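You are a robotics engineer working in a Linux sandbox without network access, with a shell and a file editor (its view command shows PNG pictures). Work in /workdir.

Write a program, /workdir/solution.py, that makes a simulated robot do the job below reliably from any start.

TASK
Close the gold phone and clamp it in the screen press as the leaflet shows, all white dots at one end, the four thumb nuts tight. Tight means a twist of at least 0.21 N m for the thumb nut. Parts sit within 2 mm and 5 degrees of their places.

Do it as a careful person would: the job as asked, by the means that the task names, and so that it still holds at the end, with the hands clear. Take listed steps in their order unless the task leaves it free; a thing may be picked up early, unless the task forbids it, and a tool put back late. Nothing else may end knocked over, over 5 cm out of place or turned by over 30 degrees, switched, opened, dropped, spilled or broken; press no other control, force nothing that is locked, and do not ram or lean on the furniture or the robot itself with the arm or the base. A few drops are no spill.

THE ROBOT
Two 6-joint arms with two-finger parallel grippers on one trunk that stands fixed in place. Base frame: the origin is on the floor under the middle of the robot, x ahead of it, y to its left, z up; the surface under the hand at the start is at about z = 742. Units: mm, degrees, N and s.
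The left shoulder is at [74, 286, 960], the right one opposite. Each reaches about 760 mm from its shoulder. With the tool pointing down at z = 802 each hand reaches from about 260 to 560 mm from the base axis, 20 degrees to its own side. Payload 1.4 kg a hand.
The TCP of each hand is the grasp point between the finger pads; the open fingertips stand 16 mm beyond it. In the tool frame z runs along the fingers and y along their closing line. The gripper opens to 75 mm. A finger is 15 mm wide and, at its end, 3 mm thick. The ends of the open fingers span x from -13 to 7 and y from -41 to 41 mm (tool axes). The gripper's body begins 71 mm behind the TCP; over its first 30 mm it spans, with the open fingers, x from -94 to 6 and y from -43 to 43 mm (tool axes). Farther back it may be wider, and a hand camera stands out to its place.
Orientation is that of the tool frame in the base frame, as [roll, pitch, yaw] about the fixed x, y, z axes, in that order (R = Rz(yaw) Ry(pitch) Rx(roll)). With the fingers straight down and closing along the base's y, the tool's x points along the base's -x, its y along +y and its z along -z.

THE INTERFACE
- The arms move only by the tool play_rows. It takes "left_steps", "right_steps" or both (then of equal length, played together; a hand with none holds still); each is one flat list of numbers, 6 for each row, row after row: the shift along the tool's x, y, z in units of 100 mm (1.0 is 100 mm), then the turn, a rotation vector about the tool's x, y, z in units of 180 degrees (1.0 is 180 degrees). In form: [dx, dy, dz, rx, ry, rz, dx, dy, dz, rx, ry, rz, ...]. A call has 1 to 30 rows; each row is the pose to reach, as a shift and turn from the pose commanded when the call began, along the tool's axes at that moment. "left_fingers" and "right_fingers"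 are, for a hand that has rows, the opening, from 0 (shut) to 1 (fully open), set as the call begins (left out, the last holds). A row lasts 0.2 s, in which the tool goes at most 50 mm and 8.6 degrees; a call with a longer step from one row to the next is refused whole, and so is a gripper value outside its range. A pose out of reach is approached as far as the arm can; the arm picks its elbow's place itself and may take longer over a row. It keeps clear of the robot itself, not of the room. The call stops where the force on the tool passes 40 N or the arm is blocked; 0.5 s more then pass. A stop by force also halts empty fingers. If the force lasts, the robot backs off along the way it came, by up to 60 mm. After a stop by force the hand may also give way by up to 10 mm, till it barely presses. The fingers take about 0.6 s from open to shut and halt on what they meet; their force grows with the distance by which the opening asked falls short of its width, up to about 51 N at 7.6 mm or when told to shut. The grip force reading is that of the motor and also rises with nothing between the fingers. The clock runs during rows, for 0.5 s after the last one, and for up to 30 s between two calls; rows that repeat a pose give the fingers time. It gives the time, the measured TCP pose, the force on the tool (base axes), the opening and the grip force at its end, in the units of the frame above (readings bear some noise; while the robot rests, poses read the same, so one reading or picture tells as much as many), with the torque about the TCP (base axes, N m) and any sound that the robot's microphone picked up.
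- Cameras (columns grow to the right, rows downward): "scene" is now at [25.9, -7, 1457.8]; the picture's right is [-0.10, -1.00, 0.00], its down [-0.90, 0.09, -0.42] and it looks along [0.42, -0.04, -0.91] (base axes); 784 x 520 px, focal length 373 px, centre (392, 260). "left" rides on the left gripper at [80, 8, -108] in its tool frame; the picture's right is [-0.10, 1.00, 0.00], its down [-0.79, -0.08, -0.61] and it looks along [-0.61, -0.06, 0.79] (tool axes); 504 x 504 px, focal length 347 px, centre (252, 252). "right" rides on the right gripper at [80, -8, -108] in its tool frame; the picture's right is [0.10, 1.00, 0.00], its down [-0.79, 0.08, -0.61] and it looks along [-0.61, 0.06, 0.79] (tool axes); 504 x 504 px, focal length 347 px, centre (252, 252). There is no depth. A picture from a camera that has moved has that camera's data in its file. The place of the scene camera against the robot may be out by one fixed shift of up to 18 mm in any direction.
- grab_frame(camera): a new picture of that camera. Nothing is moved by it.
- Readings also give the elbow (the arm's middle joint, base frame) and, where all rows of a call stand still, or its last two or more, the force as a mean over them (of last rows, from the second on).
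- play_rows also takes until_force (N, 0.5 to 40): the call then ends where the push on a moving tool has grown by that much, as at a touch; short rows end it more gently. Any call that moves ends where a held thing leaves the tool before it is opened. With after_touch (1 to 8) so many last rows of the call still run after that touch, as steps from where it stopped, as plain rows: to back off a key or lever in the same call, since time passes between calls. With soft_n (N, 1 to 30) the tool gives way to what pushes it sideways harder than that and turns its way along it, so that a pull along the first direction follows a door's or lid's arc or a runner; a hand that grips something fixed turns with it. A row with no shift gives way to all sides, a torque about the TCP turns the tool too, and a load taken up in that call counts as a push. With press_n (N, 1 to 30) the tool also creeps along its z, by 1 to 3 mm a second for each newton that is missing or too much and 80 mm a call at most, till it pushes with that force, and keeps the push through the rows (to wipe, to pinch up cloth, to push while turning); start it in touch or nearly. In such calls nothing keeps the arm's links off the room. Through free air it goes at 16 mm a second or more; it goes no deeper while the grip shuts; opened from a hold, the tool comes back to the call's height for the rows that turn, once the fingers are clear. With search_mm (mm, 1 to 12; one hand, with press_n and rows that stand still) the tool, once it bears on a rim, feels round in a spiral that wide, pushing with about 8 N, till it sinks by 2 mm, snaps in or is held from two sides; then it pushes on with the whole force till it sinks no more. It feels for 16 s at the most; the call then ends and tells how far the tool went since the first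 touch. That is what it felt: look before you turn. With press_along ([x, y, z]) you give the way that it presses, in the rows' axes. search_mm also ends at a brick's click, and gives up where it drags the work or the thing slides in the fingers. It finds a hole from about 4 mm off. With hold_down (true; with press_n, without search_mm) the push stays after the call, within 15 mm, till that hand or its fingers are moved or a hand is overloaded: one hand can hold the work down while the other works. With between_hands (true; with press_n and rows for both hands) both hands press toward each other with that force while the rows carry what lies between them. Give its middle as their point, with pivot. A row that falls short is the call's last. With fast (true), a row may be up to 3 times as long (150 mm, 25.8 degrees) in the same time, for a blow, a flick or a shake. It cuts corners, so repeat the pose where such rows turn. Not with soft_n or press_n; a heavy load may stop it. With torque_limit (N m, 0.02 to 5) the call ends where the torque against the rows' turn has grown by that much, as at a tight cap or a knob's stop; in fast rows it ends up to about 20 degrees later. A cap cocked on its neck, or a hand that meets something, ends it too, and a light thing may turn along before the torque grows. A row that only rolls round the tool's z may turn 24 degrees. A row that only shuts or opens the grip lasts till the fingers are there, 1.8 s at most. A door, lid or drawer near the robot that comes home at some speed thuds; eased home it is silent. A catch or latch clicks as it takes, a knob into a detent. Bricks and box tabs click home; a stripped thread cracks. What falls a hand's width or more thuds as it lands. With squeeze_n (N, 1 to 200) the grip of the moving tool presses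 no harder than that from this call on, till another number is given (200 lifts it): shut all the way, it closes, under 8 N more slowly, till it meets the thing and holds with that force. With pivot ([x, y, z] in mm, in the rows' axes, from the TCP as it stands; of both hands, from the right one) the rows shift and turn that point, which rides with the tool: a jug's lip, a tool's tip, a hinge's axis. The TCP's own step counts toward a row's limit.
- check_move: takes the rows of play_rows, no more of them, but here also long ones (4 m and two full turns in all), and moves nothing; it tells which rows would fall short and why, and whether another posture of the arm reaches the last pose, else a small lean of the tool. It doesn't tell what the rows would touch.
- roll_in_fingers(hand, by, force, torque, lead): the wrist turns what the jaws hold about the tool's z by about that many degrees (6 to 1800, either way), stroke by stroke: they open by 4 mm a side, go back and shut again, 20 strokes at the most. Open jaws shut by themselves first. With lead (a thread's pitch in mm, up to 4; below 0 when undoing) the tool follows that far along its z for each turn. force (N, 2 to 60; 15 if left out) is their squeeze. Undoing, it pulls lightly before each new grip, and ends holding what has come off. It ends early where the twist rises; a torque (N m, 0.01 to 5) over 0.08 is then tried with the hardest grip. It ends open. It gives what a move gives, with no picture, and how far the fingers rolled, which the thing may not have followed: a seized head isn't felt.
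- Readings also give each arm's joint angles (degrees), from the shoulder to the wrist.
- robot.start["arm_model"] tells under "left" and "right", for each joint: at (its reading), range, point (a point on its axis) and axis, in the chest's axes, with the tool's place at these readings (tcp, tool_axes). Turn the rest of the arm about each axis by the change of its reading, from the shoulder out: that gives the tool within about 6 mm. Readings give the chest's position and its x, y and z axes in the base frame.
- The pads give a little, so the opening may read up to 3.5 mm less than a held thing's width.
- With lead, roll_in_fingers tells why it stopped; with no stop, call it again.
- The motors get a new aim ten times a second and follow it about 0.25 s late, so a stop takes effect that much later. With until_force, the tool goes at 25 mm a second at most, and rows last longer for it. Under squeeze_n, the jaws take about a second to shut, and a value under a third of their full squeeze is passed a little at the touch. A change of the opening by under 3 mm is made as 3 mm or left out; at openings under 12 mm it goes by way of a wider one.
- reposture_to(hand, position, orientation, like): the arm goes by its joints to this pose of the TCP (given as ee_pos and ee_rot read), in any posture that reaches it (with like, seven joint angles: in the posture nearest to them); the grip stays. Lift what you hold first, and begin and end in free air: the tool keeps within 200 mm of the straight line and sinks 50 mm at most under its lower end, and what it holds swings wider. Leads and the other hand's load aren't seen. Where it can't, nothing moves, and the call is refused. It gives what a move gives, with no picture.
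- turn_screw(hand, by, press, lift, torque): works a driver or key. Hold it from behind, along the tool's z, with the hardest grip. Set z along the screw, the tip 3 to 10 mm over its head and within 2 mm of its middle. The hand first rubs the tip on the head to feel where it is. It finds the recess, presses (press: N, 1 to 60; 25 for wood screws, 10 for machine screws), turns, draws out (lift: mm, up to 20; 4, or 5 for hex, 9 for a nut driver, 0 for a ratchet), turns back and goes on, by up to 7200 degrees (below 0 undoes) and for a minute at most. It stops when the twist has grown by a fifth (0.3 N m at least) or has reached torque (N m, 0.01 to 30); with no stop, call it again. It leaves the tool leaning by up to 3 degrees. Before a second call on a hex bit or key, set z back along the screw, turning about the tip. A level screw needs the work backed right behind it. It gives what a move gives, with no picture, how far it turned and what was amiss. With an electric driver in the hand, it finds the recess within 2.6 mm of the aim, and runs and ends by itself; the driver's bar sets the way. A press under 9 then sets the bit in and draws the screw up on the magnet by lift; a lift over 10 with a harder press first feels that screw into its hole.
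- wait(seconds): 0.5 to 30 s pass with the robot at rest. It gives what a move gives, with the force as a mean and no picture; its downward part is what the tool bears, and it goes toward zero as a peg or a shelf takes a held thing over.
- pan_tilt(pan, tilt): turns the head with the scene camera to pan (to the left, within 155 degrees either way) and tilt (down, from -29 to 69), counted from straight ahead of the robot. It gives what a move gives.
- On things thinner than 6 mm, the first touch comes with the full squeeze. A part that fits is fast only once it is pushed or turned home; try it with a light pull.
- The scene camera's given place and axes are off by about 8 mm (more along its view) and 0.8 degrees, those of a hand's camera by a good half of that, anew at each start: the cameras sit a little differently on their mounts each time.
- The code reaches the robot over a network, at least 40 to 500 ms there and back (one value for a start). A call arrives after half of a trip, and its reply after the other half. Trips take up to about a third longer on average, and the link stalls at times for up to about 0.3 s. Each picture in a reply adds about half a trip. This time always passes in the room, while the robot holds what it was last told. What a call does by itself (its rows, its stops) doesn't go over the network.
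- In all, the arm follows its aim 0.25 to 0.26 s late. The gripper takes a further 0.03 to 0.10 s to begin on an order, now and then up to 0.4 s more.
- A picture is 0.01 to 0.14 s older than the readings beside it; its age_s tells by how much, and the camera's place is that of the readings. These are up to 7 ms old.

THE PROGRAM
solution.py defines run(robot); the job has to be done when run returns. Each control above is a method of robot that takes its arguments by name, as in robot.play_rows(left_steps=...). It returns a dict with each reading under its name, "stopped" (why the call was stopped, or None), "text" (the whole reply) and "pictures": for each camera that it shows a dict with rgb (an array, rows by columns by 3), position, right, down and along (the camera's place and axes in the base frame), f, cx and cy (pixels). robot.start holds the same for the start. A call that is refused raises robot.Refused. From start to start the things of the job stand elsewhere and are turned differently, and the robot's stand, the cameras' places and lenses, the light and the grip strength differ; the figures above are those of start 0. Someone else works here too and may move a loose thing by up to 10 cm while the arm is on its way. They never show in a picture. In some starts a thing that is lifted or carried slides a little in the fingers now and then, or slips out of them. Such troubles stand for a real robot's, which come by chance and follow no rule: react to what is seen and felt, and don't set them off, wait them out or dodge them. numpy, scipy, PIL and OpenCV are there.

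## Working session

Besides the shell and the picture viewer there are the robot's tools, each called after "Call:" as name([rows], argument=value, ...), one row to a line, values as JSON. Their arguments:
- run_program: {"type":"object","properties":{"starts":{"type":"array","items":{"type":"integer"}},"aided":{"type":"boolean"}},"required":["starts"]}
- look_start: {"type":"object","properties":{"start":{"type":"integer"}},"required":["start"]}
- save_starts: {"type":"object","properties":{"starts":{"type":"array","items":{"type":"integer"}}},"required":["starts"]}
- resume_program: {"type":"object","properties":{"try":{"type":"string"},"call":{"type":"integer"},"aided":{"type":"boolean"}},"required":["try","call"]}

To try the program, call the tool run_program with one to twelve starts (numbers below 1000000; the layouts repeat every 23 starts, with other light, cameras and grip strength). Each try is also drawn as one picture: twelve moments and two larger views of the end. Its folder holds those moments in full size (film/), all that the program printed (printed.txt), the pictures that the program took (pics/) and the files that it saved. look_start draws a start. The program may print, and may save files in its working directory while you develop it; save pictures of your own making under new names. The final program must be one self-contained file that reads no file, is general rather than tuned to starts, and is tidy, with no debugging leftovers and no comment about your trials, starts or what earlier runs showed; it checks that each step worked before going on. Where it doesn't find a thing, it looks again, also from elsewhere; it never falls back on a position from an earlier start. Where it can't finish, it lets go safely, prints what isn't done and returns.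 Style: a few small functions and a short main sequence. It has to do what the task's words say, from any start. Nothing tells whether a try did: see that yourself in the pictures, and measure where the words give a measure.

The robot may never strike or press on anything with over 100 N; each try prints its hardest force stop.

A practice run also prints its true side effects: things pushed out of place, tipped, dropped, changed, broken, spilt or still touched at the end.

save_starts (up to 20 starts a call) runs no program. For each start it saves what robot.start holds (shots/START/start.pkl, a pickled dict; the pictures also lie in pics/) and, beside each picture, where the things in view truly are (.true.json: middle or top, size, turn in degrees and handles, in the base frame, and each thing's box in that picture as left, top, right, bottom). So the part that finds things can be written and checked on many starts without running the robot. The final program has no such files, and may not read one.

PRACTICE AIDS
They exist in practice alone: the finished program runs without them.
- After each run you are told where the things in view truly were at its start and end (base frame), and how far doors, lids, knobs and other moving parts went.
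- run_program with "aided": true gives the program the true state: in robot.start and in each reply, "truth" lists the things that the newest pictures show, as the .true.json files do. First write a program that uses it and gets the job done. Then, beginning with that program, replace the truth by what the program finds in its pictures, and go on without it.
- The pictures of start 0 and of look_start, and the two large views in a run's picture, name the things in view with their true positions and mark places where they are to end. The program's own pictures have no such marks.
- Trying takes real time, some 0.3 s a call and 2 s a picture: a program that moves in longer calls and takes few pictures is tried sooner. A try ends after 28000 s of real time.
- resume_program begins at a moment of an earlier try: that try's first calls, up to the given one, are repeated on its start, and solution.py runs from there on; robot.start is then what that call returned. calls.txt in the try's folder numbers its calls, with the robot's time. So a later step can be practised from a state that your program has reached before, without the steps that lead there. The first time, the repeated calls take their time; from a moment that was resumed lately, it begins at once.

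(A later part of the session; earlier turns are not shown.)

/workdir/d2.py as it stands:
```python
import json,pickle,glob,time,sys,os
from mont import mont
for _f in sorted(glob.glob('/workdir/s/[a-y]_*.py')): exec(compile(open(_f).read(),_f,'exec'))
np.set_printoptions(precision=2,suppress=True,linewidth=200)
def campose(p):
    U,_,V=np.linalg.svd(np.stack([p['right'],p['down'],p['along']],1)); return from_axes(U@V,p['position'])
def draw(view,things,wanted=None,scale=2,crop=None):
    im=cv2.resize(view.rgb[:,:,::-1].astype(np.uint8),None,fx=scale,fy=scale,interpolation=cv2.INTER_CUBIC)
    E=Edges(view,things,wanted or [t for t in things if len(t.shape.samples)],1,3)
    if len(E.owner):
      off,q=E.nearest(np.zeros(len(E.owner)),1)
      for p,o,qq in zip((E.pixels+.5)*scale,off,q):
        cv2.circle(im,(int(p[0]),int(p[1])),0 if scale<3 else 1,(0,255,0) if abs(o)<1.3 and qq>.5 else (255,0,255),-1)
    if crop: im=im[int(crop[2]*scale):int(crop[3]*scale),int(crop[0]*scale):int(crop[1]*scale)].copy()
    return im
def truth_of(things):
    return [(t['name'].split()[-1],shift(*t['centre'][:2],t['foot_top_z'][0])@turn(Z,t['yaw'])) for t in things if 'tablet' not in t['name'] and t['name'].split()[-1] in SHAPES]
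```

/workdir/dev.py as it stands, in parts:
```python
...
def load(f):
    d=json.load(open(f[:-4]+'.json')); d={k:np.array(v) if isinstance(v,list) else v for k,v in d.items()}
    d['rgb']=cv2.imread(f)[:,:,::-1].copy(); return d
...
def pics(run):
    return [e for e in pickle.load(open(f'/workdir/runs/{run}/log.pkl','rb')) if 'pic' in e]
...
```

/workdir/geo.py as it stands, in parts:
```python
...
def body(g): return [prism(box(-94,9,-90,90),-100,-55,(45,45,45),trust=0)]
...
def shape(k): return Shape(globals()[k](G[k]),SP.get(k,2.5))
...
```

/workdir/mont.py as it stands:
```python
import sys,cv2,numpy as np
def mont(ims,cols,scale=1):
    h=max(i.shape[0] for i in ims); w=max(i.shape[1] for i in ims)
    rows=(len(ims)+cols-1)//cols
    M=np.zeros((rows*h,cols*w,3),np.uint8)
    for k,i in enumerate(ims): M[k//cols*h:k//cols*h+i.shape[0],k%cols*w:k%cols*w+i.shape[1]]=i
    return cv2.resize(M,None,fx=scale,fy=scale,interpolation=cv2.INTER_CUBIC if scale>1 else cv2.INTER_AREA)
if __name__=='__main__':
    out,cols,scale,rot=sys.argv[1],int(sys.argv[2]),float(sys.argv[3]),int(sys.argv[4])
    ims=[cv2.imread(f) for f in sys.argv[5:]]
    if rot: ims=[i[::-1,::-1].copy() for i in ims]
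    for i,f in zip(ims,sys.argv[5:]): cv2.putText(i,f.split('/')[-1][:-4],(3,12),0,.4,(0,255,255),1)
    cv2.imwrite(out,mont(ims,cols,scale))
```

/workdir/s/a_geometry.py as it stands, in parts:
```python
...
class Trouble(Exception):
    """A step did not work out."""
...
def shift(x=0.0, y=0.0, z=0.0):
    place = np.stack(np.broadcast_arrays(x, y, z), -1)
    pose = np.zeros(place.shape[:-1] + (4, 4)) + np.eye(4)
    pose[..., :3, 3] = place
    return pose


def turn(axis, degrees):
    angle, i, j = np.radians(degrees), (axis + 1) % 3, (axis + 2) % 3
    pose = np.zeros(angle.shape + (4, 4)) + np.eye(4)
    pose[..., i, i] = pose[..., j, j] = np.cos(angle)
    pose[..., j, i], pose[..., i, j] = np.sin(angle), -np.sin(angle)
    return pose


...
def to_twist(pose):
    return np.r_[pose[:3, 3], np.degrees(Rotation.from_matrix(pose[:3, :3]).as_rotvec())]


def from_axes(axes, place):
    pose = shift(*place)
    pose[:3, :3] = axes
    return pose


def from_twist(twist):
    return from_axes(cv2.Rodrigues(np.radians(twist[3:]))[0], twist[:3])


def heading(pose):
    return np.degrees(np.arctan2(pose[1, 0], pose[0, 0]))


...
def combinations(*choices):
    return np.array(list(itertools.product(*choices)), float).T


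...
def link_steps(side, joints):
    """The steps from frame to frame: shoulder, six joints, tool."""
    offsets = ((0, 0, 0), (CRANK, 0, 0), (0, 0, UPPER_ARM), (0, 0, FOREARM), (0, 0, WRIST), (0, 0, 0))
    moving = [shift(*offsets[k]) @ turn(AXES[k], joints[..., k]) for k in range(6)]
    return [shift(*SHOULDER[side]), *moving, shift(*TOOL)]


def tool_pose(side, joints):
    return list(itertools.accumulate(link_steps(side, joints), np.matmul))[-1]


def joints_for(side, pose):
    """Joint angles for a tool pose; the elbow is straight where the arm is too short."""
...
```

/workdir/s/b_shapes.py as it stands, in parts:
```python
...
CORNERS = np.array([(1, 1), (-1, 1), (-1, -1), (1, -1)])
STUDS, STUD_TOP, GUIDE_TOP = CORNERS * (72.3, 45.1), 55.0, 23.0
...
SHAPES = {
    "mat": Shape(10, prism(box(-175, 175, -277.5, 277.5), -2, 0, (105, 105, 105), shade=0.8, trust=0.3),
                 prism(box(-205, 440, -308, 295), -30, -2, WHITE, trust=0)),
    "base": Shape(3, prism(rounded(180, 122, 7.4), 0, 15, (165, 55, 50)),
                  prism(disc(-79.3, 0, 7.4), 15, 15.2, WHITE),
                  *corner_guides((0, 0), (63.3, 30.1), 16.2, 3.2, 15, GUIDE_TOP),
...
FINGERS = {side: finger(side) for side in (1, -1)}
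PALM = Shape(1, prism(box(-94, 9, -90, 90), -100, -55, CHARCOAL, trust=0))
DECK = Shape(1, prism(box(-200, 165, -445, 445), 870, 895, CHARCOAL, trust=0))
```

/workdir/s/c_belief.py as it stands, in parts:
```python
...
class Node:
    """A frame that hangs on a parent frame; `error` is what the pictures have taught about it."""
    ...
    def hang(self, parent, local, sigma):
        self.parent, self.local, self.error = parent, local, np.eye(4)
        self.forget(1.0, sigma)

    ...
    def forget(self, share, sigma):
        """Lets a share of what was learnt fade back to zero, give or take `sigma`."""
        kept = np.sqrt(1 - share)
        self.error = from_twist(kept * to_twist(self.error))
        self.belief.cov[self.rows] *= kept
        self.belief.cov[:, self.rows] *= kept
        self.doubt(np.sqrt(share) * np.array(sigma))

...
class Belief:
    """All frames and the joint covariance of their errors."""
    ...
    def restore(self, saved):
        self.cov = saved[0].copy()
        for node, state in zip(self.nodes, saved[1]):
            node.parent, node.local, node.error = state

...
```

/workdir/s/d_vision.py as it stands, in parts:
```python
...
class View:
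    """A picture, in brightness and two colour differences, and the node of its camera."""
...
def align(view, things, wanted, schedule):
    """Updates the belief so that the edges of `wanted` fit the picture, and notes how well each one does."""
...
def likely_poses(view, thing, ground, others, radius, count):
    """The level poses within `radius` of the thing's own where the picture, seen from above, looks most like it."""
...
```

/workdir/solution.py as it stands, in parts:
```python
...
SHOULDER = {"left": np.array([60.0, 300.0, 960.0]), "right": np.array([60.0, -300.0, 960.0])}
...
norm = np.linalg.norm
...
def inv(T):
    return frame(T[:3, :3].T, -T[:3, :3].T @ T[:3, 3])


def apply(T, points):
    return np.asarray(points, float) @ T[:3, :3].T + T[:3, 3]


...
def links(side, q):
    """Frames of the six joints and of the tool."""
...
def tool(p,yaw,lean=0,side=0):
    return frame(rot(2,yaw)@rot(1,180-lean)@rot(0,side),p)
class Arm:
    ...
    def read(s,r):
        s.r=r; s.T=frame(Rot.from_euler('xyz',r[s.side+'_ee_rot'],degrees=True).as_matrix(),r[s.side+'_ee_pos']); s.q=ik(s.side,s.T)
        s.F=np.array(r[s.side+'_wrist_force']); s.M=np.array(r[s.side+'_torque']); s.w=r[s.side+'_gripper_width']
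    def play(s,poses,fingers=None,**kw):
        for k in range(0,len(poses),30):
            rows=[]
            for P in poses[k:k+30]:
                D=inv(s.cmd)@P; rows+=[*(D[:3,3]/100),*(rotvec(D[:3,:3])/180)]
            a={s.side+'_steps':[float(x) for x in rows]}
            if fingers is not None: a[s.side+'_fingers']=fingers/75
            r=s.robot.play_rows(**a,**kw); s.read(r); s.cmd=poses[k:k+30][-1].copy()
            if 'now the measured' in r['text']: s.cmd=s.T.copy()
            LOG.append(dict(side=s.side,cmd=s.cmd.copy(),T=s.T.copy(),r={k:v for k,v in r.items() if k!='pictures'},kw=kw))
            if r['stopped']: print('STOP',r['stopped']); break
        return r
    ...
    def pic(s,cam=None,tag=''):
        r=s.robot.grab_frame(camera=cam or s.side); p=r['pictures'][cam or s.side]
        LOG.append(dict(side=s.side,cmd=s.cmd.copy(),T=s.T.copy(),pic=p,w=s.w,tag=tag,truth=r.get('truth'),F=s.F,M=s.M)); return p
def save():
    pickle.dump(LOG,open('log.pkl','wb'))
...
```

View /workdir/pics/m.png

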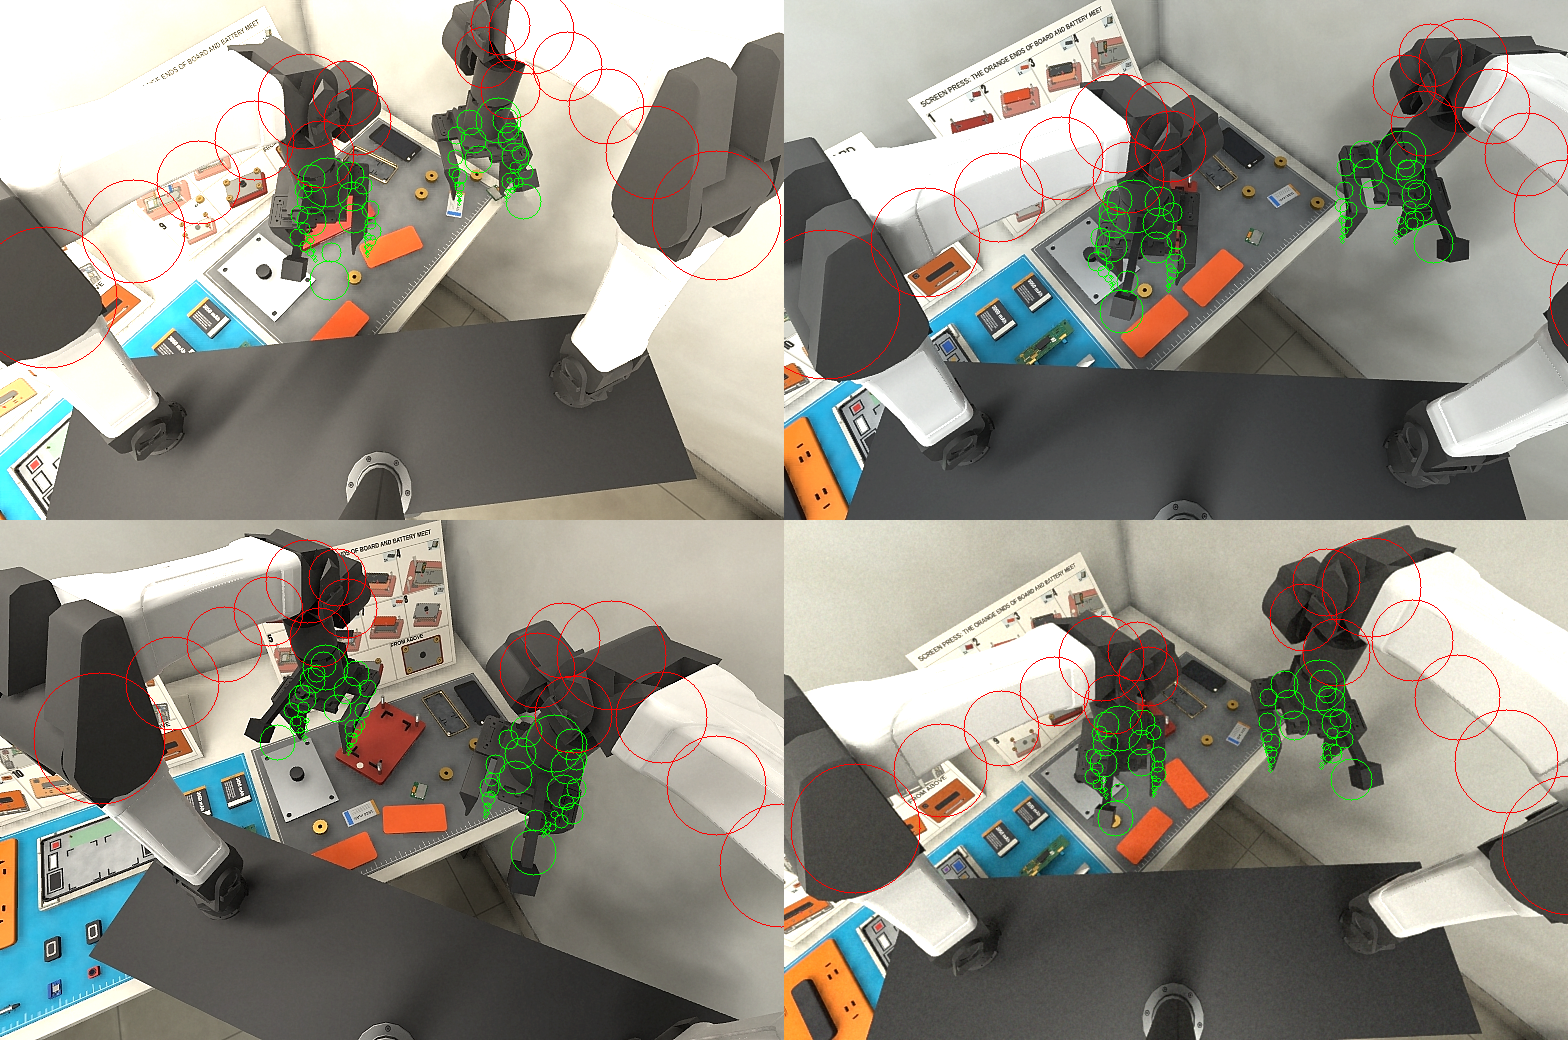

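```bash
cd /workdir
cat > s/e_arm.py <<'E'


# ---------------------------------------------------------------- arms

FRICTION = np.array([0.28, 1.0, 0.6, 0.7, 0.62, 0.5])
JOINT_SIGMAS = (1.0, 1.5, 2.0, 3.5, 3.5, 3.5)
SLACK = (0.6, 0.6, 0.6, 0.15, 0.15, 0.15)
PARKED = {"left": (35.0, -16.0, 104.0, 92.0, 0.0, 0.0), "right": (30.0, -35.0, 111.0, 96.0, 0.0, 0.0)}
FULL_OPENING = 75.0


def camera_pose(picture):
    u, _, v = np.linalg.svd(np.stack([picture["right"], picture["down"], picture["along"]], 1))
    return from_axes(u @ v, picture["position"])


class Arm:
    """One arm: its readings, its learnt errors and its basic moves."""

    def __init__(self, robot, side, room):
        self.robot, self.side, self.links = robot, side, []
        joint_sigmas = [(0.3, 0.3, 0.3, *(0.1 + sigma * np.eye(3)[axis])) for axis, sigma in zip(AXES, JOINT_SIGMAS)]
        for sigma in ((6, 6, 6, 0.7, 0.7, 0.7), *joint_sigmas, SLACK):
            self.links.append(Node(room.belief, (self.links or [room])[-1], np.eye(4), sigma))
        self.tool = self.links[-1]
        self.tool.shape = PALM
        self.fingers = [Node(room.belief, self.tool, np.eye(4), (0.1, 0.15, 0.1, 0.1, 0.1, 0.1), FINGERS[way])
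                        for way in (1, -1)]
        self.read(robot.start)
        mount = inv(self.measured) @ camera_pose(robot.start["pictures"][side])
        self.camera = Node(room.belief, self.tool, mount, (3, 3, 5, 0.4, 0.4, 0.4))
        self.command, self.pictured = self.measured, self.joints

    def read(self, reply):
        axes = Rotation.from_euler("xyz", reply[self.side + "_ee_rot"], degrees=True).as_matrix()
        self.measured = from_axes(axes, reply[self.side + "_ee_pos"])
        self.joints = joints_for(self.side, self.measured)
        self.opening = reply[self.side + "_gripper_width"]
        self.twist = reply[self.side + "_torque"][2]
        for link, step in zip(self.links, link_steps(self.side, self.joints)):
            link.local = step
        for node, way in zip(self.fingers, (1, -1)):
            node.local = shift(y=way * self.opening / 2)

    @property
    def aim(self):
        return joints_for(self.side, self.command)

    def frames(self, joints):
        """Where the links truly are at these joint readings."""
        steps = [step @ link.error for step, link in zip(link_steps(self.side, joints), self.links)]
        return list(itertools.accumulate(steps, np.matmul))

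    def solve(self, poses, rounds=6):
        """The joint readings at which the tool is truly at these poses."""
        offsets = np.array([to_twist(link.error)[3 + axis] for link, axis in zip(self.links[1:], AXES)])
        nominal = poses
        for _ in range(rounds):
            joints = joints_for(self.side, nominal)
            nominal = tool_pose(self.side, joints) @ inv(self.frames(joints - offsets)[-1]) @ poses
        return joints_for(self.side, nominal) - offsets

    def play(self, path, **options):
        """Plays joint angles as rows. Tells why it stopped early, if it did."""
        poses = tool_pose(self.side, np.clip(path, JOINT_LOW - (2, 2, 6, 2, 2, 2), JOINT_HIGH + 2))
        for first in range(0, len(poses), 30):
            part = poses[first:first + 30]
            rows = np.array([to_twist(step) for step in inv(self.command) @ part]) / np.repeat((100, 180), 3)
            reply = self.robot.play_rows(**{self.side + "_steps": rows.ravel().tolist()}, **options)
            self.read(reply)
            self.command = part[-1]
            if reply["stopped"] or "out of reach" in reply["text"]:
                self.command = self.measured
                return reply["stopped"] or "out of reach"
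        return None

    def spaced(self, waypoints, pace, swing=7.5):
        """Fills in joint angles so that the tool goes at most `pace` mm and `swing` degrees a row."""
        path = []
        for a, b in zip(waypoints, waypoints[1:]):
            poses = tool_pose(self.side, np.linspace(a, b, 5))
            steps = 4 * np.array([to_twist(step) for step in inv(poses[:-1]) @ poses[1:]])
            count = int(max(norm(steps[:, :3], axis=1).max() / pace, norm(steps[:, 3:], axis=1).max() / swing)) + 1
            path += list(np.linspace(a, b, count + 1)[1:])
        return np.array(path)

    def follow(self, waypoints, pace=35.0):
        """Moves through joint angles, aiming ahead of each joint by as much as its friction holds it back."""
        path = self.spaced([self.joints, *waypoints], pace)
        ahead = path + FRICTION * np.clip(np.diff([self.joints, *path], axis=0) / 0.1, -1, 1)
        stop = self.play(self.spaced([self.aim, *ahead, ahead[-1], path[-1]], 48, 8.4))
        if stop:
            raise Trouble(f"the {self.side} arm was stopped: {stop}")

    def settle(self, joints):
        """Shakes the joints about an aim, less and less, so that friction leaves them right on it."""
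        sway = np.r_[np.geomspace(2.6, 0.7, 13) * (-1.0) ** np.arange(13), 0]
        self.play(self.spaced([self.aim, *(joints + np.outer(sway, FRICTION * (1, 1, -1, 1, 1, 1)))], 49, 8.5))
        rest = to_twist(inv(self.command) @ self.measured)
        self.command = self.command @ from_twist(rest * (1.0 if norm(rest[:3]) > 2.5 else 0.3))

    def grip(self, opening, squeeze=20.0):
        self.play([self.aim], squeeze_n=squeeze, **{self.side + "_fingers": min(1.0, opening / FULL_OPENING)})
E
cat > s/f_bench.py <<'E'


# ---------------------------------------------------------------- the bench as the robot knows it

KINDS = ("base", "plate", "pad", "pad", "screen", "phone", "battery", "nut", "nut", "nut", "nut", "board")
RAIL_HEIGHT = 7.0
LYING = (4, 4, 0.1, 0.1, 0.1, 5)
PERCHED = (4, 4, 1.5, 2.5, 2.5, 5)


class Bench:
    """The robot, the mat and the parts, and the ways to look at them."""

    def __init__(self, robot):
        self.robot, self.belief = robot, Belief()
        self.room = Node(self.belief, None, np.eye(4), np.zeros(6), DECK)
        self.arms = [Arm(robot, side, self.room) for side in SHOULDER]
        self.head = Node(self.belief, self.room, np.eye(4), np.zeros(6))
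        self.mat, *self.parts = [Node(self.belief, self.room, shift(z=-SURFACE), np.zeros(6), SHAPES[kind], kind)
                                 for kind in ("mat", *KINDS)]
        self.base = self.parts[0]

    def loose(self, kind):
        return [part for part in self.parts if part.kind == kind and part.parent is self.room]

    def scenery(self):
        hands = [node for arm in self.arms for node in (arm.tool, *arm.fingers)]
        return [self.mat, self.room, *hands, *[part for part in self.parts if part.pose[2, 3] > 0]]

    def picture(self, arm):
        travelled = norm((arm.joints - arm.pictured) * (1, 1, 0.5, 0.5, 0.5, 0.3))
        arm.tool.forget(min(1.0, 0.1 + travelled / 40), SLACK)
        arm.pictured = arm.joints
        return View(self.robot.grab_frame(camera=arm.side)["pictures"][arm.side], arm.camera)

    def track(self, view, schedule):
        things = self.scenery()
        wanted = [thing for thing in things if thing.kind != "robot" or thing.parent is view.camera.parent]
        align(view, things, wanted, schedule)
        dev_view(self, view)  #DEV

    def look(self, arm, schedule=NEAR):
        view = self.picture(arm)
        self.track(view, schedule)
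        return view

    def overview(self, pan, down):
        self.robot.pan_tilt(pan=pan, tilt=down)
        self.robot.wait(seconds=0.5)
        picture = self.robot.grab_frame(camera="scene")["pictures"]["scene"]
        self.head.hang(self.room, camera_pose(picture), (12, 12, 15, 0.6, 0.6, 0.6))
        return View(picture, self.head)

    def lay(self, part, pose):
        """Takes a part to lie at a pose: flat if that is all on the mat, else roughly so."""
        corners = apply(inv(self.mat.pose) @ pose, np.c_[CORNERS * part.shape.half, np.zeros(4)])
        flat = part is self.mat or (np.abs(corners) < (*(self.mat.shape.half + 3), 1)).all()
        part.hang(self.room, pose, LYING if flat else PERCHED)

    def on_bench(self, pose):
        x, y, _ = apply(inv(self.mat.pose), pose[:3, 3])
        return abs(x) < 210 and -320 < y < 290

    def find(self, view, part, around, radius):
        """Seeks a part in a view, near a point at the height of its foot. Tells whether it is there."""
        before = self.belief.save()
        ground = [self.mat] if part is not self.mat else []
        others = [thing for thing in self.scenery() if thing not in (part, self.mat) and thing.parent is not part]
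        part.hang(self.room, shift(*around), LYING)
        poses = likely_poses(view, part, ground, others, radius, 12)
        poses = [pose for pose in poses if (self.on_bench(pose) if ground else pose[:2, 0] @ pose[:2, 3] > 0)]
        best, chosen = 0.0, before
        for pose in poses[:3]:
            self.lay(part, pose)
            align(view, self.scenery(), [part], NEAR if view.camera is not self.head or not ground else FINE)
            merit = (part.match - GOOD_MATCH) * np.sqrt(part.seen) * (part.seen > 15)
            dev_log("find", part.kind, pose[:3, 3], heading(pose), part.match, part.seen, view.peaks[:4])  #DEV
            if merit > best:
                best, chosen = merit, self.belief.save()
            self.belief.restore(before)
        self.belief.restore(chosen)
        return best > 0
E
cat > s/g_plan.py <<'E'


# ---------------------------------------------------------------- planning

FINGER_BALLS = np.array([(4, 1, 13, 3), (-3, 1, 13, 3), (3, 2, 3, 4), (-9, 2, 3, 4), (1, 4, -10, 6), (-19, 4, -10, 6),
                         (-2, 8, -28, 10), (-32, 10, -28, 11), (-5, 12, -50, 15), (-40, 12, -50, 15),
                         (-78, 5, -55, 17)], float)
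HAND_BALLS = np.array([*[(x, y, -80, 23) for x in (-12, -76) for y in (-27, 27)], (-44, 0, -115, 36),
                       (88, 0, -120, 24), (45, 0, -100, 15)], float)
ARM_BALLS = {3: np.array([(-30, 0, z, 45) for z in (60, 130, 200)], float),
             4: np.array([(0, 0, 0, 50), (0, 0, 74, 42), (-62, 0, 74, 45), (-50, 0, 25, 40)], float)}
LIFT = 40.0


def block(pose, low, high):
    """An obstacle box, as the pose that maps the room into it and its half size."""
    low, high = np.array(low, float), np.array(high, float)
    return inv(pose @ shift(*(low + high) / 2)), (high - low) / 2


def balls(arm, joints, opening, load=None):
    """Centres and radii of the balls that cover an arm and the part in its hand."""
    frames = arm.frames(joints)
    hand = [(FINGER_BALLS + (0, opening / 2, 0, 0)) * (1, way, 1, 1) for way in (1, -1)] + [HAND_BALLS]
    if load:
        points = combinations((-1, -0.5, 0, 0.5, 1), (-1, 0, 1), (1,)).T * (*load.shape.half, 2)
        hand.append(np.c_[apply(inv(arm.tool.pose) @ load.pose, points), np.full(len(points), 3)])
    groups = {**ARM_BALLS, 7: np.vstack(hand)}
    return (np.concatenate([apply(frames[link], group[:, :3]) for link, group in groups.items()], -2),
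            np.concatenate([group[:, 3] for group in groups.values()]))


def obstacles(bench, arm, skip=None, roomy=False):
    """Bench, wall, leaflet, the other arm and the parts. `roomy` fills the space between the studs."""
    mat, base = bench.mat.pose, bench.base.pose
    other = bench.arms[arm is bench.arms[0]]
    centres, radii = balls(other, np.array(PARKED[other.side]), FULL_OPENING)
    blocks = [block(mat, (-205, -330, -99), (500, 900, -5)), block(mat, (-205, 300, -9), (200, 900, 25)),
              block(mat, (-900, -600, -99), (900, -315, 900)),
              block(mat @ shift(x=180) @ turn(Y, 27), (0, -330, 0), (200, 900, 300)),
              block(np.eye(4), (-200, -440, 850), (160, 440, 900)),
              block(np.eye(4), (centres - radii[:, None]).min(0), (centres + radii[:, None]).max(0)),
              block(base, (-90, -61, 0), (90, 61, STUD_TOP if roomy else 10)),
              *[block(base @ shift(*stud), (-4, -4, 0), (4, 4, STUD_TOP - 8)) for stud in STUDS],
              *[block(base @ shift(*corner * (57, 24)), (-10, -10, 0), (10, 10, GUIDE_TOP)) for corner in CORNERS
                if skip and skip.kind in ("pad", "phone")]]
    for part in bench.parts[1:]:
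        if part is not skip and part.parent is bench.room:
            corners = np.vstack([solid.corners for solid in part.shape.solids])
            bodies = [solid.corners for solid in part.shape.solids[:2]] if part.kind == "plate" else [corners]
            blocks += [block(part.pose, body.min(0) - (0, 0, 10), body.max(0)) for body in bodies]
    return blocks


def clearance(blocks, centres, radii):
    least = np.full(centres.shape[:-2], np.inf)
    for into, half in blocks:
        beyond = np.abs(apply(into, centres) * 1.0) - half
        distance = norm(np.maximum(beyond, 0), axis=-1) + np.minimum(beyond.max(-1), 0)
        least = np.minimum(least, (distance - radii).min(-1))
    return least


def strain(arm, blocks, poses, opening, wanted_gap=6.0):
    """How awkward each tool pose is; infinite where the arm cannot be there."""
    joints = arm.solve(poses, 3)
    margin = np.minimum(joints - JOINT_LOW, JOINT_HIGH - joints)
    cost = (np.maximum(0, 1 - margin / (8, 8, 16, 8, 30, 8)) ** 2).sum(-1) + (joints[..., 4] / 70) ** 2
    gap, possible = np.full(cost.shape, -1.0), (margin > 0).all(-1)
    gap[possible] = clearance(blocks, *balls(arm, joints[possible], opening))
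    return np.where(gap > 0, cost + 2 * np.maximum(0, 1 - gap / wanted_gap) ** 2, np.inf)


def raised(arm, pose, height):
    """Joint angles over a pose; where the arm is too short for that, it swings up from the shoulder."""
    joints = arm.solve(shift(z=height) @ pose)
    if (joints > JOINT_LOW - 2).all() and (joints < JOINT_HIGH + 1).all():
        return joints
    reach = norm(pose[:2, 3] - SHOULDER[arm.side][:2]) - CRANK
    return arm.solve(pose) - (0, np.degrees(height / reach), 0, 0, 0, 0)


def route(bench, arm, goal, load=None, wanted_gap=22.0):
    """Joint angles that lead to a goal, with the hand lifted and drawn in as far as the obstacles need."""
    share = np.linspace(0, 1, 25)
    rise, fold, ramp, delay = combinations((0, 3, 6, 10, 15, 22, 32, 45), (0, 0.7, 1.3, 1.9), (0.17, 0.5), (0, 0.15))
    ahead = np.clip((share - delay[:, None]) / (1 - 2 * delay[:, None]), 0, 1)
    bulge = np.minimum(1, np.minimum(share, 1 - share) / ramp[:, None]) * rise[:, None]
    lift = np.outer(fold, (0, 0, 1, -1, 0, 0)) + (0, -1, 0, 1, 0, 0)
    paths = arm.joints + ahead[..., None] * (goal - arm.joints) + bulge[..., None] * lift[:, None]
    paths = np.clip(paths, JOINT_LOW - 2, JOINT_HIGH + 1)
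    centres, radii = balls(arm, paths, arm.opening, load)
    gap = clearance(obstacles(bench, arm, load, roomy=True), centres, radii)
    steps = norm(np.diff(centres, axis=1), axis=-1).max(-1)
    cost = (steps * (1 + 30 * np.maximum(0, 1 - np.minimum(gap[:, 1:], gap[:, :-1]) / wanted_gap) ** 2)).sum(1)
    best = cost.argmin()
    dev_log("route", rise[best], fold[best], gap[best].min(), gap[best, [0, -1]])  #DEV
    if gap[best].min() < min(0, gap[best, 0], gap[best, -1]) - 2:
        raise Trouble(f"the {arm.side} arm has no free way")
    bends = norm(np.diff(paths[best], 2, axis=0), axis=1) > 1e-6
    return [*paths[best, 1:-1][bends], goal]
E
cat > devhead.py <<'E'


import pickle as _pk, time as _tm, os as _os
np.set_printoptions(precision=2, suppress=True, linewidth=200)
_DEV = dict(calls=0, pics=0, t=0.0, truth=None)
def _fmt(a):
    if isinstance(a, (float, np.floating)): return '%.2f' % a
    return str(a)
def dev_log(*a):
    with open('log.txt', 'a') as f: f.write('[%d %.0fs] ' % (_DEV['calls'], _DEV['t']) + ' '.join(_fmt(x) for x in a) + '\n')
def dev_view(bench, view):
    dev_log('  pic', _DEV['pics'], ' '.join('%s:%.2f/%.0f' % (t.kind[:5], t.match, t.seen) for t in bench.scenery() if t.seen > 5 and (t.kind != 'robot' or t.parent is view.camera.parent)))
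    with open('views.pkl', 'ab') as f:
        _pk.dump(dict(call=_DEV['calls'], pic=_DEV['pics'], camera=view.camera.pose, things=[(t.kind if t.kind != 'robot' else {id(PALM): 'palm', id(DECK): 'deck', id(FINGERS[1]): 'f1', id(FINGERS[-1]): 'f-1'}[id(t.shape)], t.pose, t.match, t.seen, bench.belief.nodes.index(t), t.parent and bench.belief.nodes.index(t.parent)) for t in bench.scenery()]), f)
def dev_state(bench):
    N = bench.belief.nodes
    return dict(cov=bench.belief.cov.astype(np.float64), nodes=[(n.parent and N.index(n.parent), n.local, n.error) for n in N], arms=[{k: v for k, v in a.__dict__.items() if isinstance(v, (np.ndarray, float, int))} for a in bench.arms], dev=dict(_DEV))
def dev_load(bench, s):
    N = bench.belief.nodes
    bench.belief.cov = s['cov'].copy()
    for n, (p, l, e) in zip(N, s['nodes']): n.parent, n.local, n.error = (None if p is None else N[p]), l, e
    for a, d in zip(bench.arms, s['arms']): a.__dict__.update(d)
    _DEV.update(s['dev'])
def dev_mark(bench, name):
    dev_log('MARK', name)
    _pk.dump(dev_state(bench), open('mark_%d.pkl' % _DEV['calls'], 'wb'))
class DevRobot:
    def __init__(s, robot):
        s._r, s.start, s.Refused = robot, robot.start, robot.Refused
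        with open('calls.pkl', 'ab') as f: _pk.dump(('start', {}, dict(robot.start), 0), f)
    def __getattr__(s, name):
        def call(**kw):
            r = getattr(s._r, name)(**kw)
            _DEV['calls'] += 1; _DEV['t'] = r.get('time_s', _DEV['t']); _DEV['pics'] += name == 'grab_frame'
            s.last = r
            with open('calls.pkl', 'ab') as f: _pk.dump((name, kw, dict(r), _DEV['calls']), f)
            if r.get('stopped'): dev_log('STOPPED', r['stopped'])
            for line in r.get('text', '').split('\n'):
                if 'sound' in line or 'out of reach' in line: dev_log('TEXT', line[:300])
            return r
        return call
E
cat > build.py <<'E'
"""build.py [final | extra files...]"""
import sys,glob
src=''.join(open(f).read() for f in sorted(glob.glob('/workdir/s/[a-z]_*.py')))
if sys.argv[1:]==['final']:
    src=''.join(l for l in src.splitlines(True) if '#DEV' not in l)
else:
    src+=open('/workdir/devhead.py').read()+''.join('\n'+open(f).read() for f in sys.argv[1:])
open('/workdir/solution.py','w').write(src); compile(src,'solution.py','exec')
E
sed -i 's/box(-200, 165, -445, 445)/box(-200, 178, -455, 455)/' s/b_shapes.py
cat > s/h_skills.py <<'E'


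# ---------------------------------------------------------------- looking round

HEAD_POSES = ((10, 55), (20, 60), (0, 50))


def travel(bench, arm, goal, load=None, wanted_gap=22.0):
    arm.follow(route(bench, arm, np.array(goal), load, wanted_gap))


def park(bench, arm):
    if np.abs(arm.joints - PARKED[arm.side]).max() > 5:
        travel(bench, arm, PARKED[arm.side], wanted_gap=40)


def fold_arms(bench):
    """Takes the arms out of the head's view, drawing each in before it turns."""
    for arm in bench.arms:
        arm.follow([np.r_[arm.joints[0], PARKED[arm.side][1:]], np.array(PARKED[arm.side])])


def survey(bench):
    """Finds the mat and all parts with the head camera."""
    missing = [bench.mat, *bench.parts]
    for pan, down in HEAD_POSES:
        view = bench.overview(pan, down)
        if bench.mat not in missing:
            bench.track(view, NEAR)
        elif bench.find(view, bench.mat, (450, 100, SURFACE), 300):
            missing.remove(bench.mat)
        else:
            continue
        for part in list(missing):
            if bench.find(view, part, bench.mat.pose[:3, 3] + (0, 0, RAIL_HEIGHT * (part.kind == "screen")), 370):
                missing.remove(part)
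        dev_view(bench, view)  #DEV
        if not missing:
            return
    raise Trouble("not found: " + ", ".join(part.kind for part in missing))


def calibrate(bench, arm):
    """Looks at the parts with the wrist bent several ways, which teaches the arm's errors."""
    blocks = obstacles(bench, arm, roomy=True)
    wrists = ((0, 0, 0, 140), (20, 20, 50, 110), (-10, -20, -50, 110), (25, -15, 0, 100))
    for index, (lean, swing, roll, height) in enumerate(wrists):
        x, y = combinations(np.arange(-160, 120, 20), np.arange(-240, 200, 20))
        places = apply(bench.mat.pose, np.c_[x, y, np.full(len(x), height)])
        out = places - SHOULDER[arm.side]
        poses = (shift(*places.T) @ turn(Z, np.degrees(np.arctan2(out[:, 1], out[:, 0])))
                 @ turn(Y, 180.0 - lean) @ turn(X, float(swing)) @ turn(Z, float(roll)))
        sights = apply(inv(poses @ arm.camera.local), [part.pose[:3, 3] for part in bench.parts])
        off = norm(sights[..., :2] / np.maximum(sights[..., 2:], 1) - (0, -0.3), axis=-1)
        shown = np.exp(-(off / 0.45) ** 2) @ [norm(part.shape.half) for part in bench.parts]
        cost = strain(arm, blocks, poses, FULL_OPENING, 70) * 100 - shown
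        if np.isfinite(cost.min()):
            travel(bench, arm, arm.solve(poses[cost.argmin()]), wanted_gap=50)
            arm.grip((FULL_OPENING, 25, 50, FULL_OPENING)[index])
            arm.settle(arm.aim)
            view = bench.picture(arm)
            if not index:
                align(view, [arm.tool, *arm.fingers], arm.fingers, NEAR)
            bench.track(view, WIDE)
E
cat > x1.py <<'E'
def run(robot):
    robot = DevRobot(robot)
    dev_log('can read', _os.path.exists('/workdir/build.py'), _os.getcwd())
    bench = Bench(robot)
    fold_arms(bench)
    survey(bench)
    dev_mark(bench, 'surveyed')
    for arm in bench.arms[::-1]:
        calibrate(bench, arm)
        dev_log(arm.side, np.array([to_twist(l.error) for l in arm.links + [arm.camera]]))
        if arm.side == 'right': park(bench, arm)
    dev_mark(bench, 'calibrated')
    arm = bench.arms[0]
    p = bench.base.pose[:3, 3]
    P = shift(p[0] - 30, p[1], 742 + 100) @ turn(Z, -30.) @ turn(Y, 175.)
    travel(bench, arm, arm.solve(P))
    q0 = arm.solve(P)
    rng = np.random.default_rng(0)
    for k in range(8):
        arm.settle(q0 + rng.normal(0, .15, 6)); bench.look(arm)
    for j in range(6):
        for s in (1, -1):
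            arm.follow([q0 + s * 3 * np.eye(6)[j], q0]); bench.look(arm)
    for h, pace in ((10, 35), (10, 4), (30, 35), (30, 10)):
        E = []
        for k in range(6):
            Q = shift(*rng.normal(0, 25, 2)) @ P @ turn(Z, rng.normal(0, 30)) @ turn(Y, rng.normal(-8, 8))
            arm.follow([arm.solve(shift(z=h) @ Q)]); arm.settle(arm.aim); e0 = arm.tool.pose[:3, 3] - Q[:3, 3] - (0, 0, h)
            q1 = arm.joints
            arm.follow([arm.solve(Q)], pace); E.append(np.r_[e0, arm.tool.pose[:3, 3] - Q[:3, 3], (arm.solve(Q) - q1)[1:4], (arm.joints - arm.solve(Q))])
        dev_log(h, pace, '\n', np.array(E))
E
python3 build.py x1.py
```

```text
(no output)
```

Call:
run_program(starts=[3], aided=true)

```text
start 3: the program crashed; ended at 34 s after 11 calls; force stops 0; side effects: none; picture: runs/010_start3/film.png
truly, at the start (base frame, mm): screen press base middle [559.0, 240.0, 770.0], turned -44.0 degrees; pressing pad middle [269.0, 190.0, 744.0], turned -49.0 degrees; open gold phone middle [643.0, 99.0, 745.0], turned 43.0 degrees; small logic board middle [539.0, 36.0, 744.0], turned 117.0 degrees; narrow silver battery middle [568.0, -88.0, 744.0], turned -140.0 degrees; small phone screen middle [712.0, 46.0, 751.0], turned 43.0 degrees; pressing pad middle [402.0, 106.0, 744.0], turned 36.0 degrees; press plate middle [367.0, 298.0, 756.0], turned 47.0 degrees; thumb nut middle [451.0, 36.0, 749.0], turned -142.0 degrees; thumb nut middle [500.0, -64.0, 749.0], turned -179.0 degrees; thumb nut middle [623.0, -31.0, 749.0], turned -152.0 degrees; thumb nut middle [447.0, 216.0, 749.0], turned -28.0 degrees; shield can middle [194.0, 322.0, 744.0], turned -45.0 degrees; tablet main board middle [223.0, 400.0, 751.0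], turned -45.0 degrees; tablet battery middle [325.0, 445.0, 745.0], turned -45.0 degrees; tablet battery middle [269.0, 502.0, 745.0], turned -45.0 degrees
truly, at the end (base frame, mm): screen press base middle [559.0, 240.0, 770.0], turned -44.0 degrees; pressing pad middle [269.0, 190.0, 744.0], turned -49.0 degrees; open gold phone middle [643.0, 99.0, 745.0], turned 43.0 degrees; small logic board middle [539.0, 36.0, 744.0], turned 117.0 degrees; narrow silver battery middle [568.0, -88.0, 744.0], turned -140.0 degrees; small phone screen middle [712.0, 46.0, 751.0], turned 43.0 degrees; pressing pad middle [402.0, 106.0, 744.0], turned 36.0 degrees; press plate middle [367.0, 298.0, 756.0], turned 47.0 degrees; thumb nut middle [451.0, 36.0, 749.0], turned -142.0 degrees; thumb nut middle [500.0, -64.0, 749.0], turned -179.0 degrees; thumb nut middle [623.0, -31.0, 749.0], turned -152.0 degrees; thumb nut middle [447.0, 216.0, 749.0], turned -28.0 degrees; tablet main board middle [223.0, 400.0, 751.0], turned -45.0 degrees; shield can middle [194.0, 322.0, 744.0], turned -45.0 degrees; tablet battery middle [269.0, 502.0, 745.0], turned -45.0 degrees; tablet battery middle [325.0, 445.0, 745.0], turned -45.0 degrees
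Traceback (most recent call last):
  File "solution.py", line 915, in run
    survey(bench)
    ~~~~~~^^^^^^^
  File "solution.py", line 843, in survey
    raise Trouble("not found: " + ", ".join(part.kind for part in missing))
<run_path>.Trouble: not found: phone
```

```bash
cd /workdir; ls runs/010_start3; cat runs/010_start3/calls.txt | cut -c1-100; cat runs/010_start3/log.txt | cut -c1-170
cat >> d2.py <<'E'
def loadall(f):
    out=[]
    with open(f,'rb') as h:
        while True:
            try: out.append(pickle.load(h))
            except Exception: return out
def rundir(run): return sorted(glob.glob(f'/workdir/runs/{run}*'))[0] if not os.path.isdir(f'/workdir/runs/{run}') else f'/workdir/runs/{run}'
def calls(run): return loadall(rundir(run)+'/calls.pkl')
def dev_log(*a): print(*['%.2f'%x if isinstance(x,float) else x for x in a])
def dev_view(*a): pass
def dev_mark(*a): pass
def static(run):
    """views of a run: {pic no: (view, things)} as the program believed after the picture"""
    C={c[3]:c for c in calls(run)}; out={}
    S=dict(SHAPES,palm=PALM,deck=DECK,**{'f1':FINGERS[1],'f-1':FINGERS[-1]})
    for v in loadall(rundir(run)+'/views.pkl'):
        k=v['call']
        while C[k][0]!='grab_frame': k-=1
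        out[v['pic']]=(v,list(C[k][2]['pictures'].values())[0])
    def get(i):
        v,p=out[i]; B=Belief(); cam=Node(B,None,v['camera'],[0]*6); T=[]
        for kind,pose,m,s,idx,par in v['things']:
            t=Node(B,None,pose,[0]*6,S[kind],kind if kind in SHAPES else 'robot'); t.match,t.seen,t.idx,t.par,t.name=m,s,idx,par,kind; T.append(t)
        return View(p,cam),T
    get.keys=list(out); get.raw=out
    return get
E
cat > sv.py <<'E'
"""sv.py run cols scale [crop=x0,x1,y0,y1] [raw] pics..."""
from d2 import *
run,cols,scale=sys.argv[1],int(sys.argv[2]),float(sys.argv[3]); a=sys.argv[4:]; crop=None; raw=False
if a[0].startswith('crop='): crop=[int(x) for x in a.pop(0)[5:].split(',')]
if a[0]=='raw': raw=True; a.pop(0)
g=static(run); ims=[]
for i in map(int,a):
    if i not in g.keys: continue
    v,T=g(i)
    if raw:
        im=cv2.resize(v.rgb[:,:,::-1].astype(np.uint8),None,fx=scale,fy=scale,interpolation=cv2.INTER_CUBIC)
        if crop: im=im[int(crop[2]*scale):int(crop[3]*scale),int(crop[0]*scale):int(crop[1]*scale)].copy()
    else: im=draw(v,T,scale=scale,crop=crop)
    cv2.putText(im,str(i),(4,16),0,.6,(0,255,255),2); ims.append(im)
cv2.imwrite('/workdir/pics/m.png',mont(ims,cols))
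E
python3 sv.py 010 1 3 crop=220,600,130,420 1
```

```text
calls.pkl
calls.txt
film
film.png
log.txt
pics
printed.txt
solution.py
views.pkl
1 2.9 s play_rows
2 5.8 s play_rows
3 7.1 s pan_tilt
4 8.2 s wait
5 8.4 s grab_frame
6 26.9 s pan_tilt
7 28.1 s wait
8 28.3 s grab_frame
9 32.9 s pan_tilt
10 34.1 s wait
11 34.3 s grab_frame
[0 0s] can read True /workdir/runs/010_start3
[5 8s] find mat [508.32 151.03 742.  ] 44.00 0.89 21.97 [0.58 0.45 0.4  0.38]
[5 8s] find mat [552.07 107.29 742.  ] 44.00 0.10 26.71 [0.58 0.45 0.4  0.38]
[5 8s] find mat [697.88 107.29 742.  ] -44.00 0.22 22.53 [0.58 0.45 0.4  0.38]
[5 8s] find base [573.04 244.79 742.  ] -44.00 0.90 156.49 [0.8  0.76 0.28 0.28]
[5 8s] find base [573.04 244.79 742.  ] 136.00 0.87 156.12 [0.8  0.76 0.28 0.28]
[5 8s] find base [599.62 220.63 742.  ] 136.00 0.29 155.21 [0.8  0.76 0.28 0.28]
[5 8s] find plate [380.83 301.2  742.  ] 48.00 0.98 115.84 [0.83 0.83 0.29 0.29]
[5 8s] find plate [380.83 301.2  742.  ] -132.00 0.98 115.84 [0.83 0.83 0.29 0.29]
[5 8s] find plate [ 600.69 -104.87  742.  ] 48.00 0.10 101.94 [0.83 0.83 0.29 0.29]
[5 8s] find pad [418.68 108.97 742.  ] -144.00 1.00 80.33 [1.03 1.03 1.01 1.01]
[5 8s] find pad [418.68 108.97 742.  ] 36.00 1.00 80.33 [1.03 1.03 1.01 1.01]
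[5 8s] find pad [284.14 191.38 742.  ] 132.00 1.00 88.23 [1.03 1.03 1.01 1.01]
[5 8s] find pad [418.55 108.95 742.  ] -144.00 1.00 80.30 [1.03 1.03 0.26 0.26]
[5 8s] find pad [418.55 108.95 742.  ] 36.00 1.00 80.30 [1.03 1.03 0.26 0.26]
[5 8s] find pad [285.69 191.36 742.  ] 132.00 1.00 87.35 [1.03 1.03 0.26 0.26]
[5 8s] find screen [731.6   53.45 749.01] 44.00 0.94 46.77 [0.85 0.75 0.62 0.6 ]
[5 8s] find screen [729.92  51.77 749.01] -136.00 0.84 46.36 [0.85 0.75 0.62 0.6 ]
[5 8s] find screen [746.74  68.59 749.01] 44.00 0.67 47.92 [0.85 0.75 0.62 0.6 ]
[5 8s] find phone [661.06 105.84 742.01] 44.00 0.40 127.56 [0.39 0.28 0.2  0.17]
[5 8s] find phone [662.75 105.84 742.01] -136.00 0.28 128.09 [0.39 0.28 0.2  0.17]
[5 8s] find phone [689.65 132.75 742.01] -136.00 0.31 125.24 [0.39 0.28 0.2  0.17]
[5 8s] find battery [587.06 -82.52 742.01] -136.00 0.95 65.95 [0.85 0.44 0.38 0.35]
[5 8s] find battery [583.7  -85.89 742.01] 40.00 0.42 67.71 [0.85 0.44 0.38 0.35]
[5 8s] find battery [600.52 -72.43 742.01] 40.00 0.34 66.69 [0.85 0.44 0.38 0.35]
[5 8s] find nut [469.22  40.29 742.  ] 0.00 1.00 45.17 [0.9  0.87 0.87 0.86]
[5 8s] find nut [519.67 -58.94 742.  ] 0.00 1.00 44.35 [0.9  0.87 0.87 0.86]
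[5 8s] find nut [464.17 218.56 742.  ] 0.00 1.00 44.32 [0.9  0.87 0.87 0.86]
[5 8s] find nut [519.63 -58.88 742.01] 0.00 1.00 44.36 [0.87 0.87 0.86 0.35]
[5 8s] find nut [464.13 218.62 742.01] 0.00 1.00 44.32 [0.87 0.87 0.86 0.35]
[5 8s] find nut [642.41 -25.24 742.01] 0.00 1.00 39.83 [0.87 0.87 0.86 0.35]
[5 8s] find nut [464.13 218.73 742.01] 0.00 1.00 44.32 [0.87 0.86 0.35 0.34]
[5 8s] find nut [642.4  -25.14 742.01] 0.00 1.00 39.82 [0.87 0.86 0.35 0.34]
[5 8s] find nut [368.26  92.59 742.01] 0.00 0.50 47.05 [0.87 0.86 0.35 0.34]
[5 8s] find nut [642.47 -25.21 742.01] 0.00 1.00 39.82 [0.86 0.35 0.34 0.32]
[5 8s] find nut [368.33  92.52 742.01] 0.00 0.50 47.05 [0.86 0.35 0.34 0.32]
[5 8s] find nut [385.15  68.97 742.01] 0.00 0.42 48.66 [0.86 0.35 0.34 0.32]
[5 8s] find board [556.64  40.36 742.01] 120.00 0.76 79.54 [0.59 0.32 0.27 0.26]
[5 8s] find board [546.55  60.54 742.01] -64.00 0.30 84.74 [0.59 0.32 0.27 0.26]
[5 8s] find board [554.96  40.36 742.01] 16.00 0.34 90.73 [0.59 0.32 0.27 0.26]
[5 8s]   pic 1 mat:0.22/23 base:0.29/155 plate:0.10/102 pad:1.00/88 pad:1.00/87 scree:0.67/48 batte:0.34/67 nut:1.00/44 nut:1.00/40 nut:0.50/47 nut:0.42/49 board:0.34/91
[8 28s]   pic 2 mat:0.75/20 base:0.90/157 plate:0.98/134 pad:1.00/83 pad:1.00/83 scree:0.89/49 batte:0.95/69 nut:1.00/46 nut:1.00/46 nut:0.99/44 nut:1.00/42 board:0.79/75
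[8 28s] find phone [662.23 105.77 742.01] 44.00 0.38 131.13 [0.4  0.3  0.19 0.16]
[8 28s] find phone [662.23 104.09 742.01] -136.00 0.24 131.50 [0.4  0.3  0.19 0.16]
[8 28s] find phone [690.82 132.68 742.01] -136.00 0.29 124.00 [0.4  0.3  0.19 0.16]
[8 28s]   pic 2 mat:0.75/20 base:0.90/157 plate:0.98/134 pad:1.00/83 pad:1.00/83 scree:0.89/49 batte:0.95/69 nut:1.00/46 nut:1.00/46 nut:0.99/44 nut:1.00/42 board:0.79/75
[11 34s]   pic 3 mat:0.76/21 base:0.90/164 plate:0.97/125 pad:1.00/97 pad:1.00/97 scree:0.93/46 batte:0.95/64 nut:1.00/46 nut:1.00/44 nut:1.00/46 nut:1.00/39 board:0.77/8
[11 34s] find phone [662.04 105.76 742.01] 44.00 0.43 127.92 [0.38 0.28 0.19 0.16]
[11 34s] find phone [662.04 104.08 742.01] -136.00 0.26 128.19 [0.38 0.28 0.19 0.16]
[11 34s] find phone [690.63 132.67 742.01] -136.00 0.32 121.44 [0.38 0.28 0.19 0.16]
[11 34s]   pic 3 mat:0.76/21 base:0.90/164 plate:0.97/125 pad:1.00/97 pad:1.00/97 scree:0.93/46 batte:0.95/64 nut:1.00/46 nut:1.00/44 nut:1.00/46 nut:1.00/39 board:0.77/8
```

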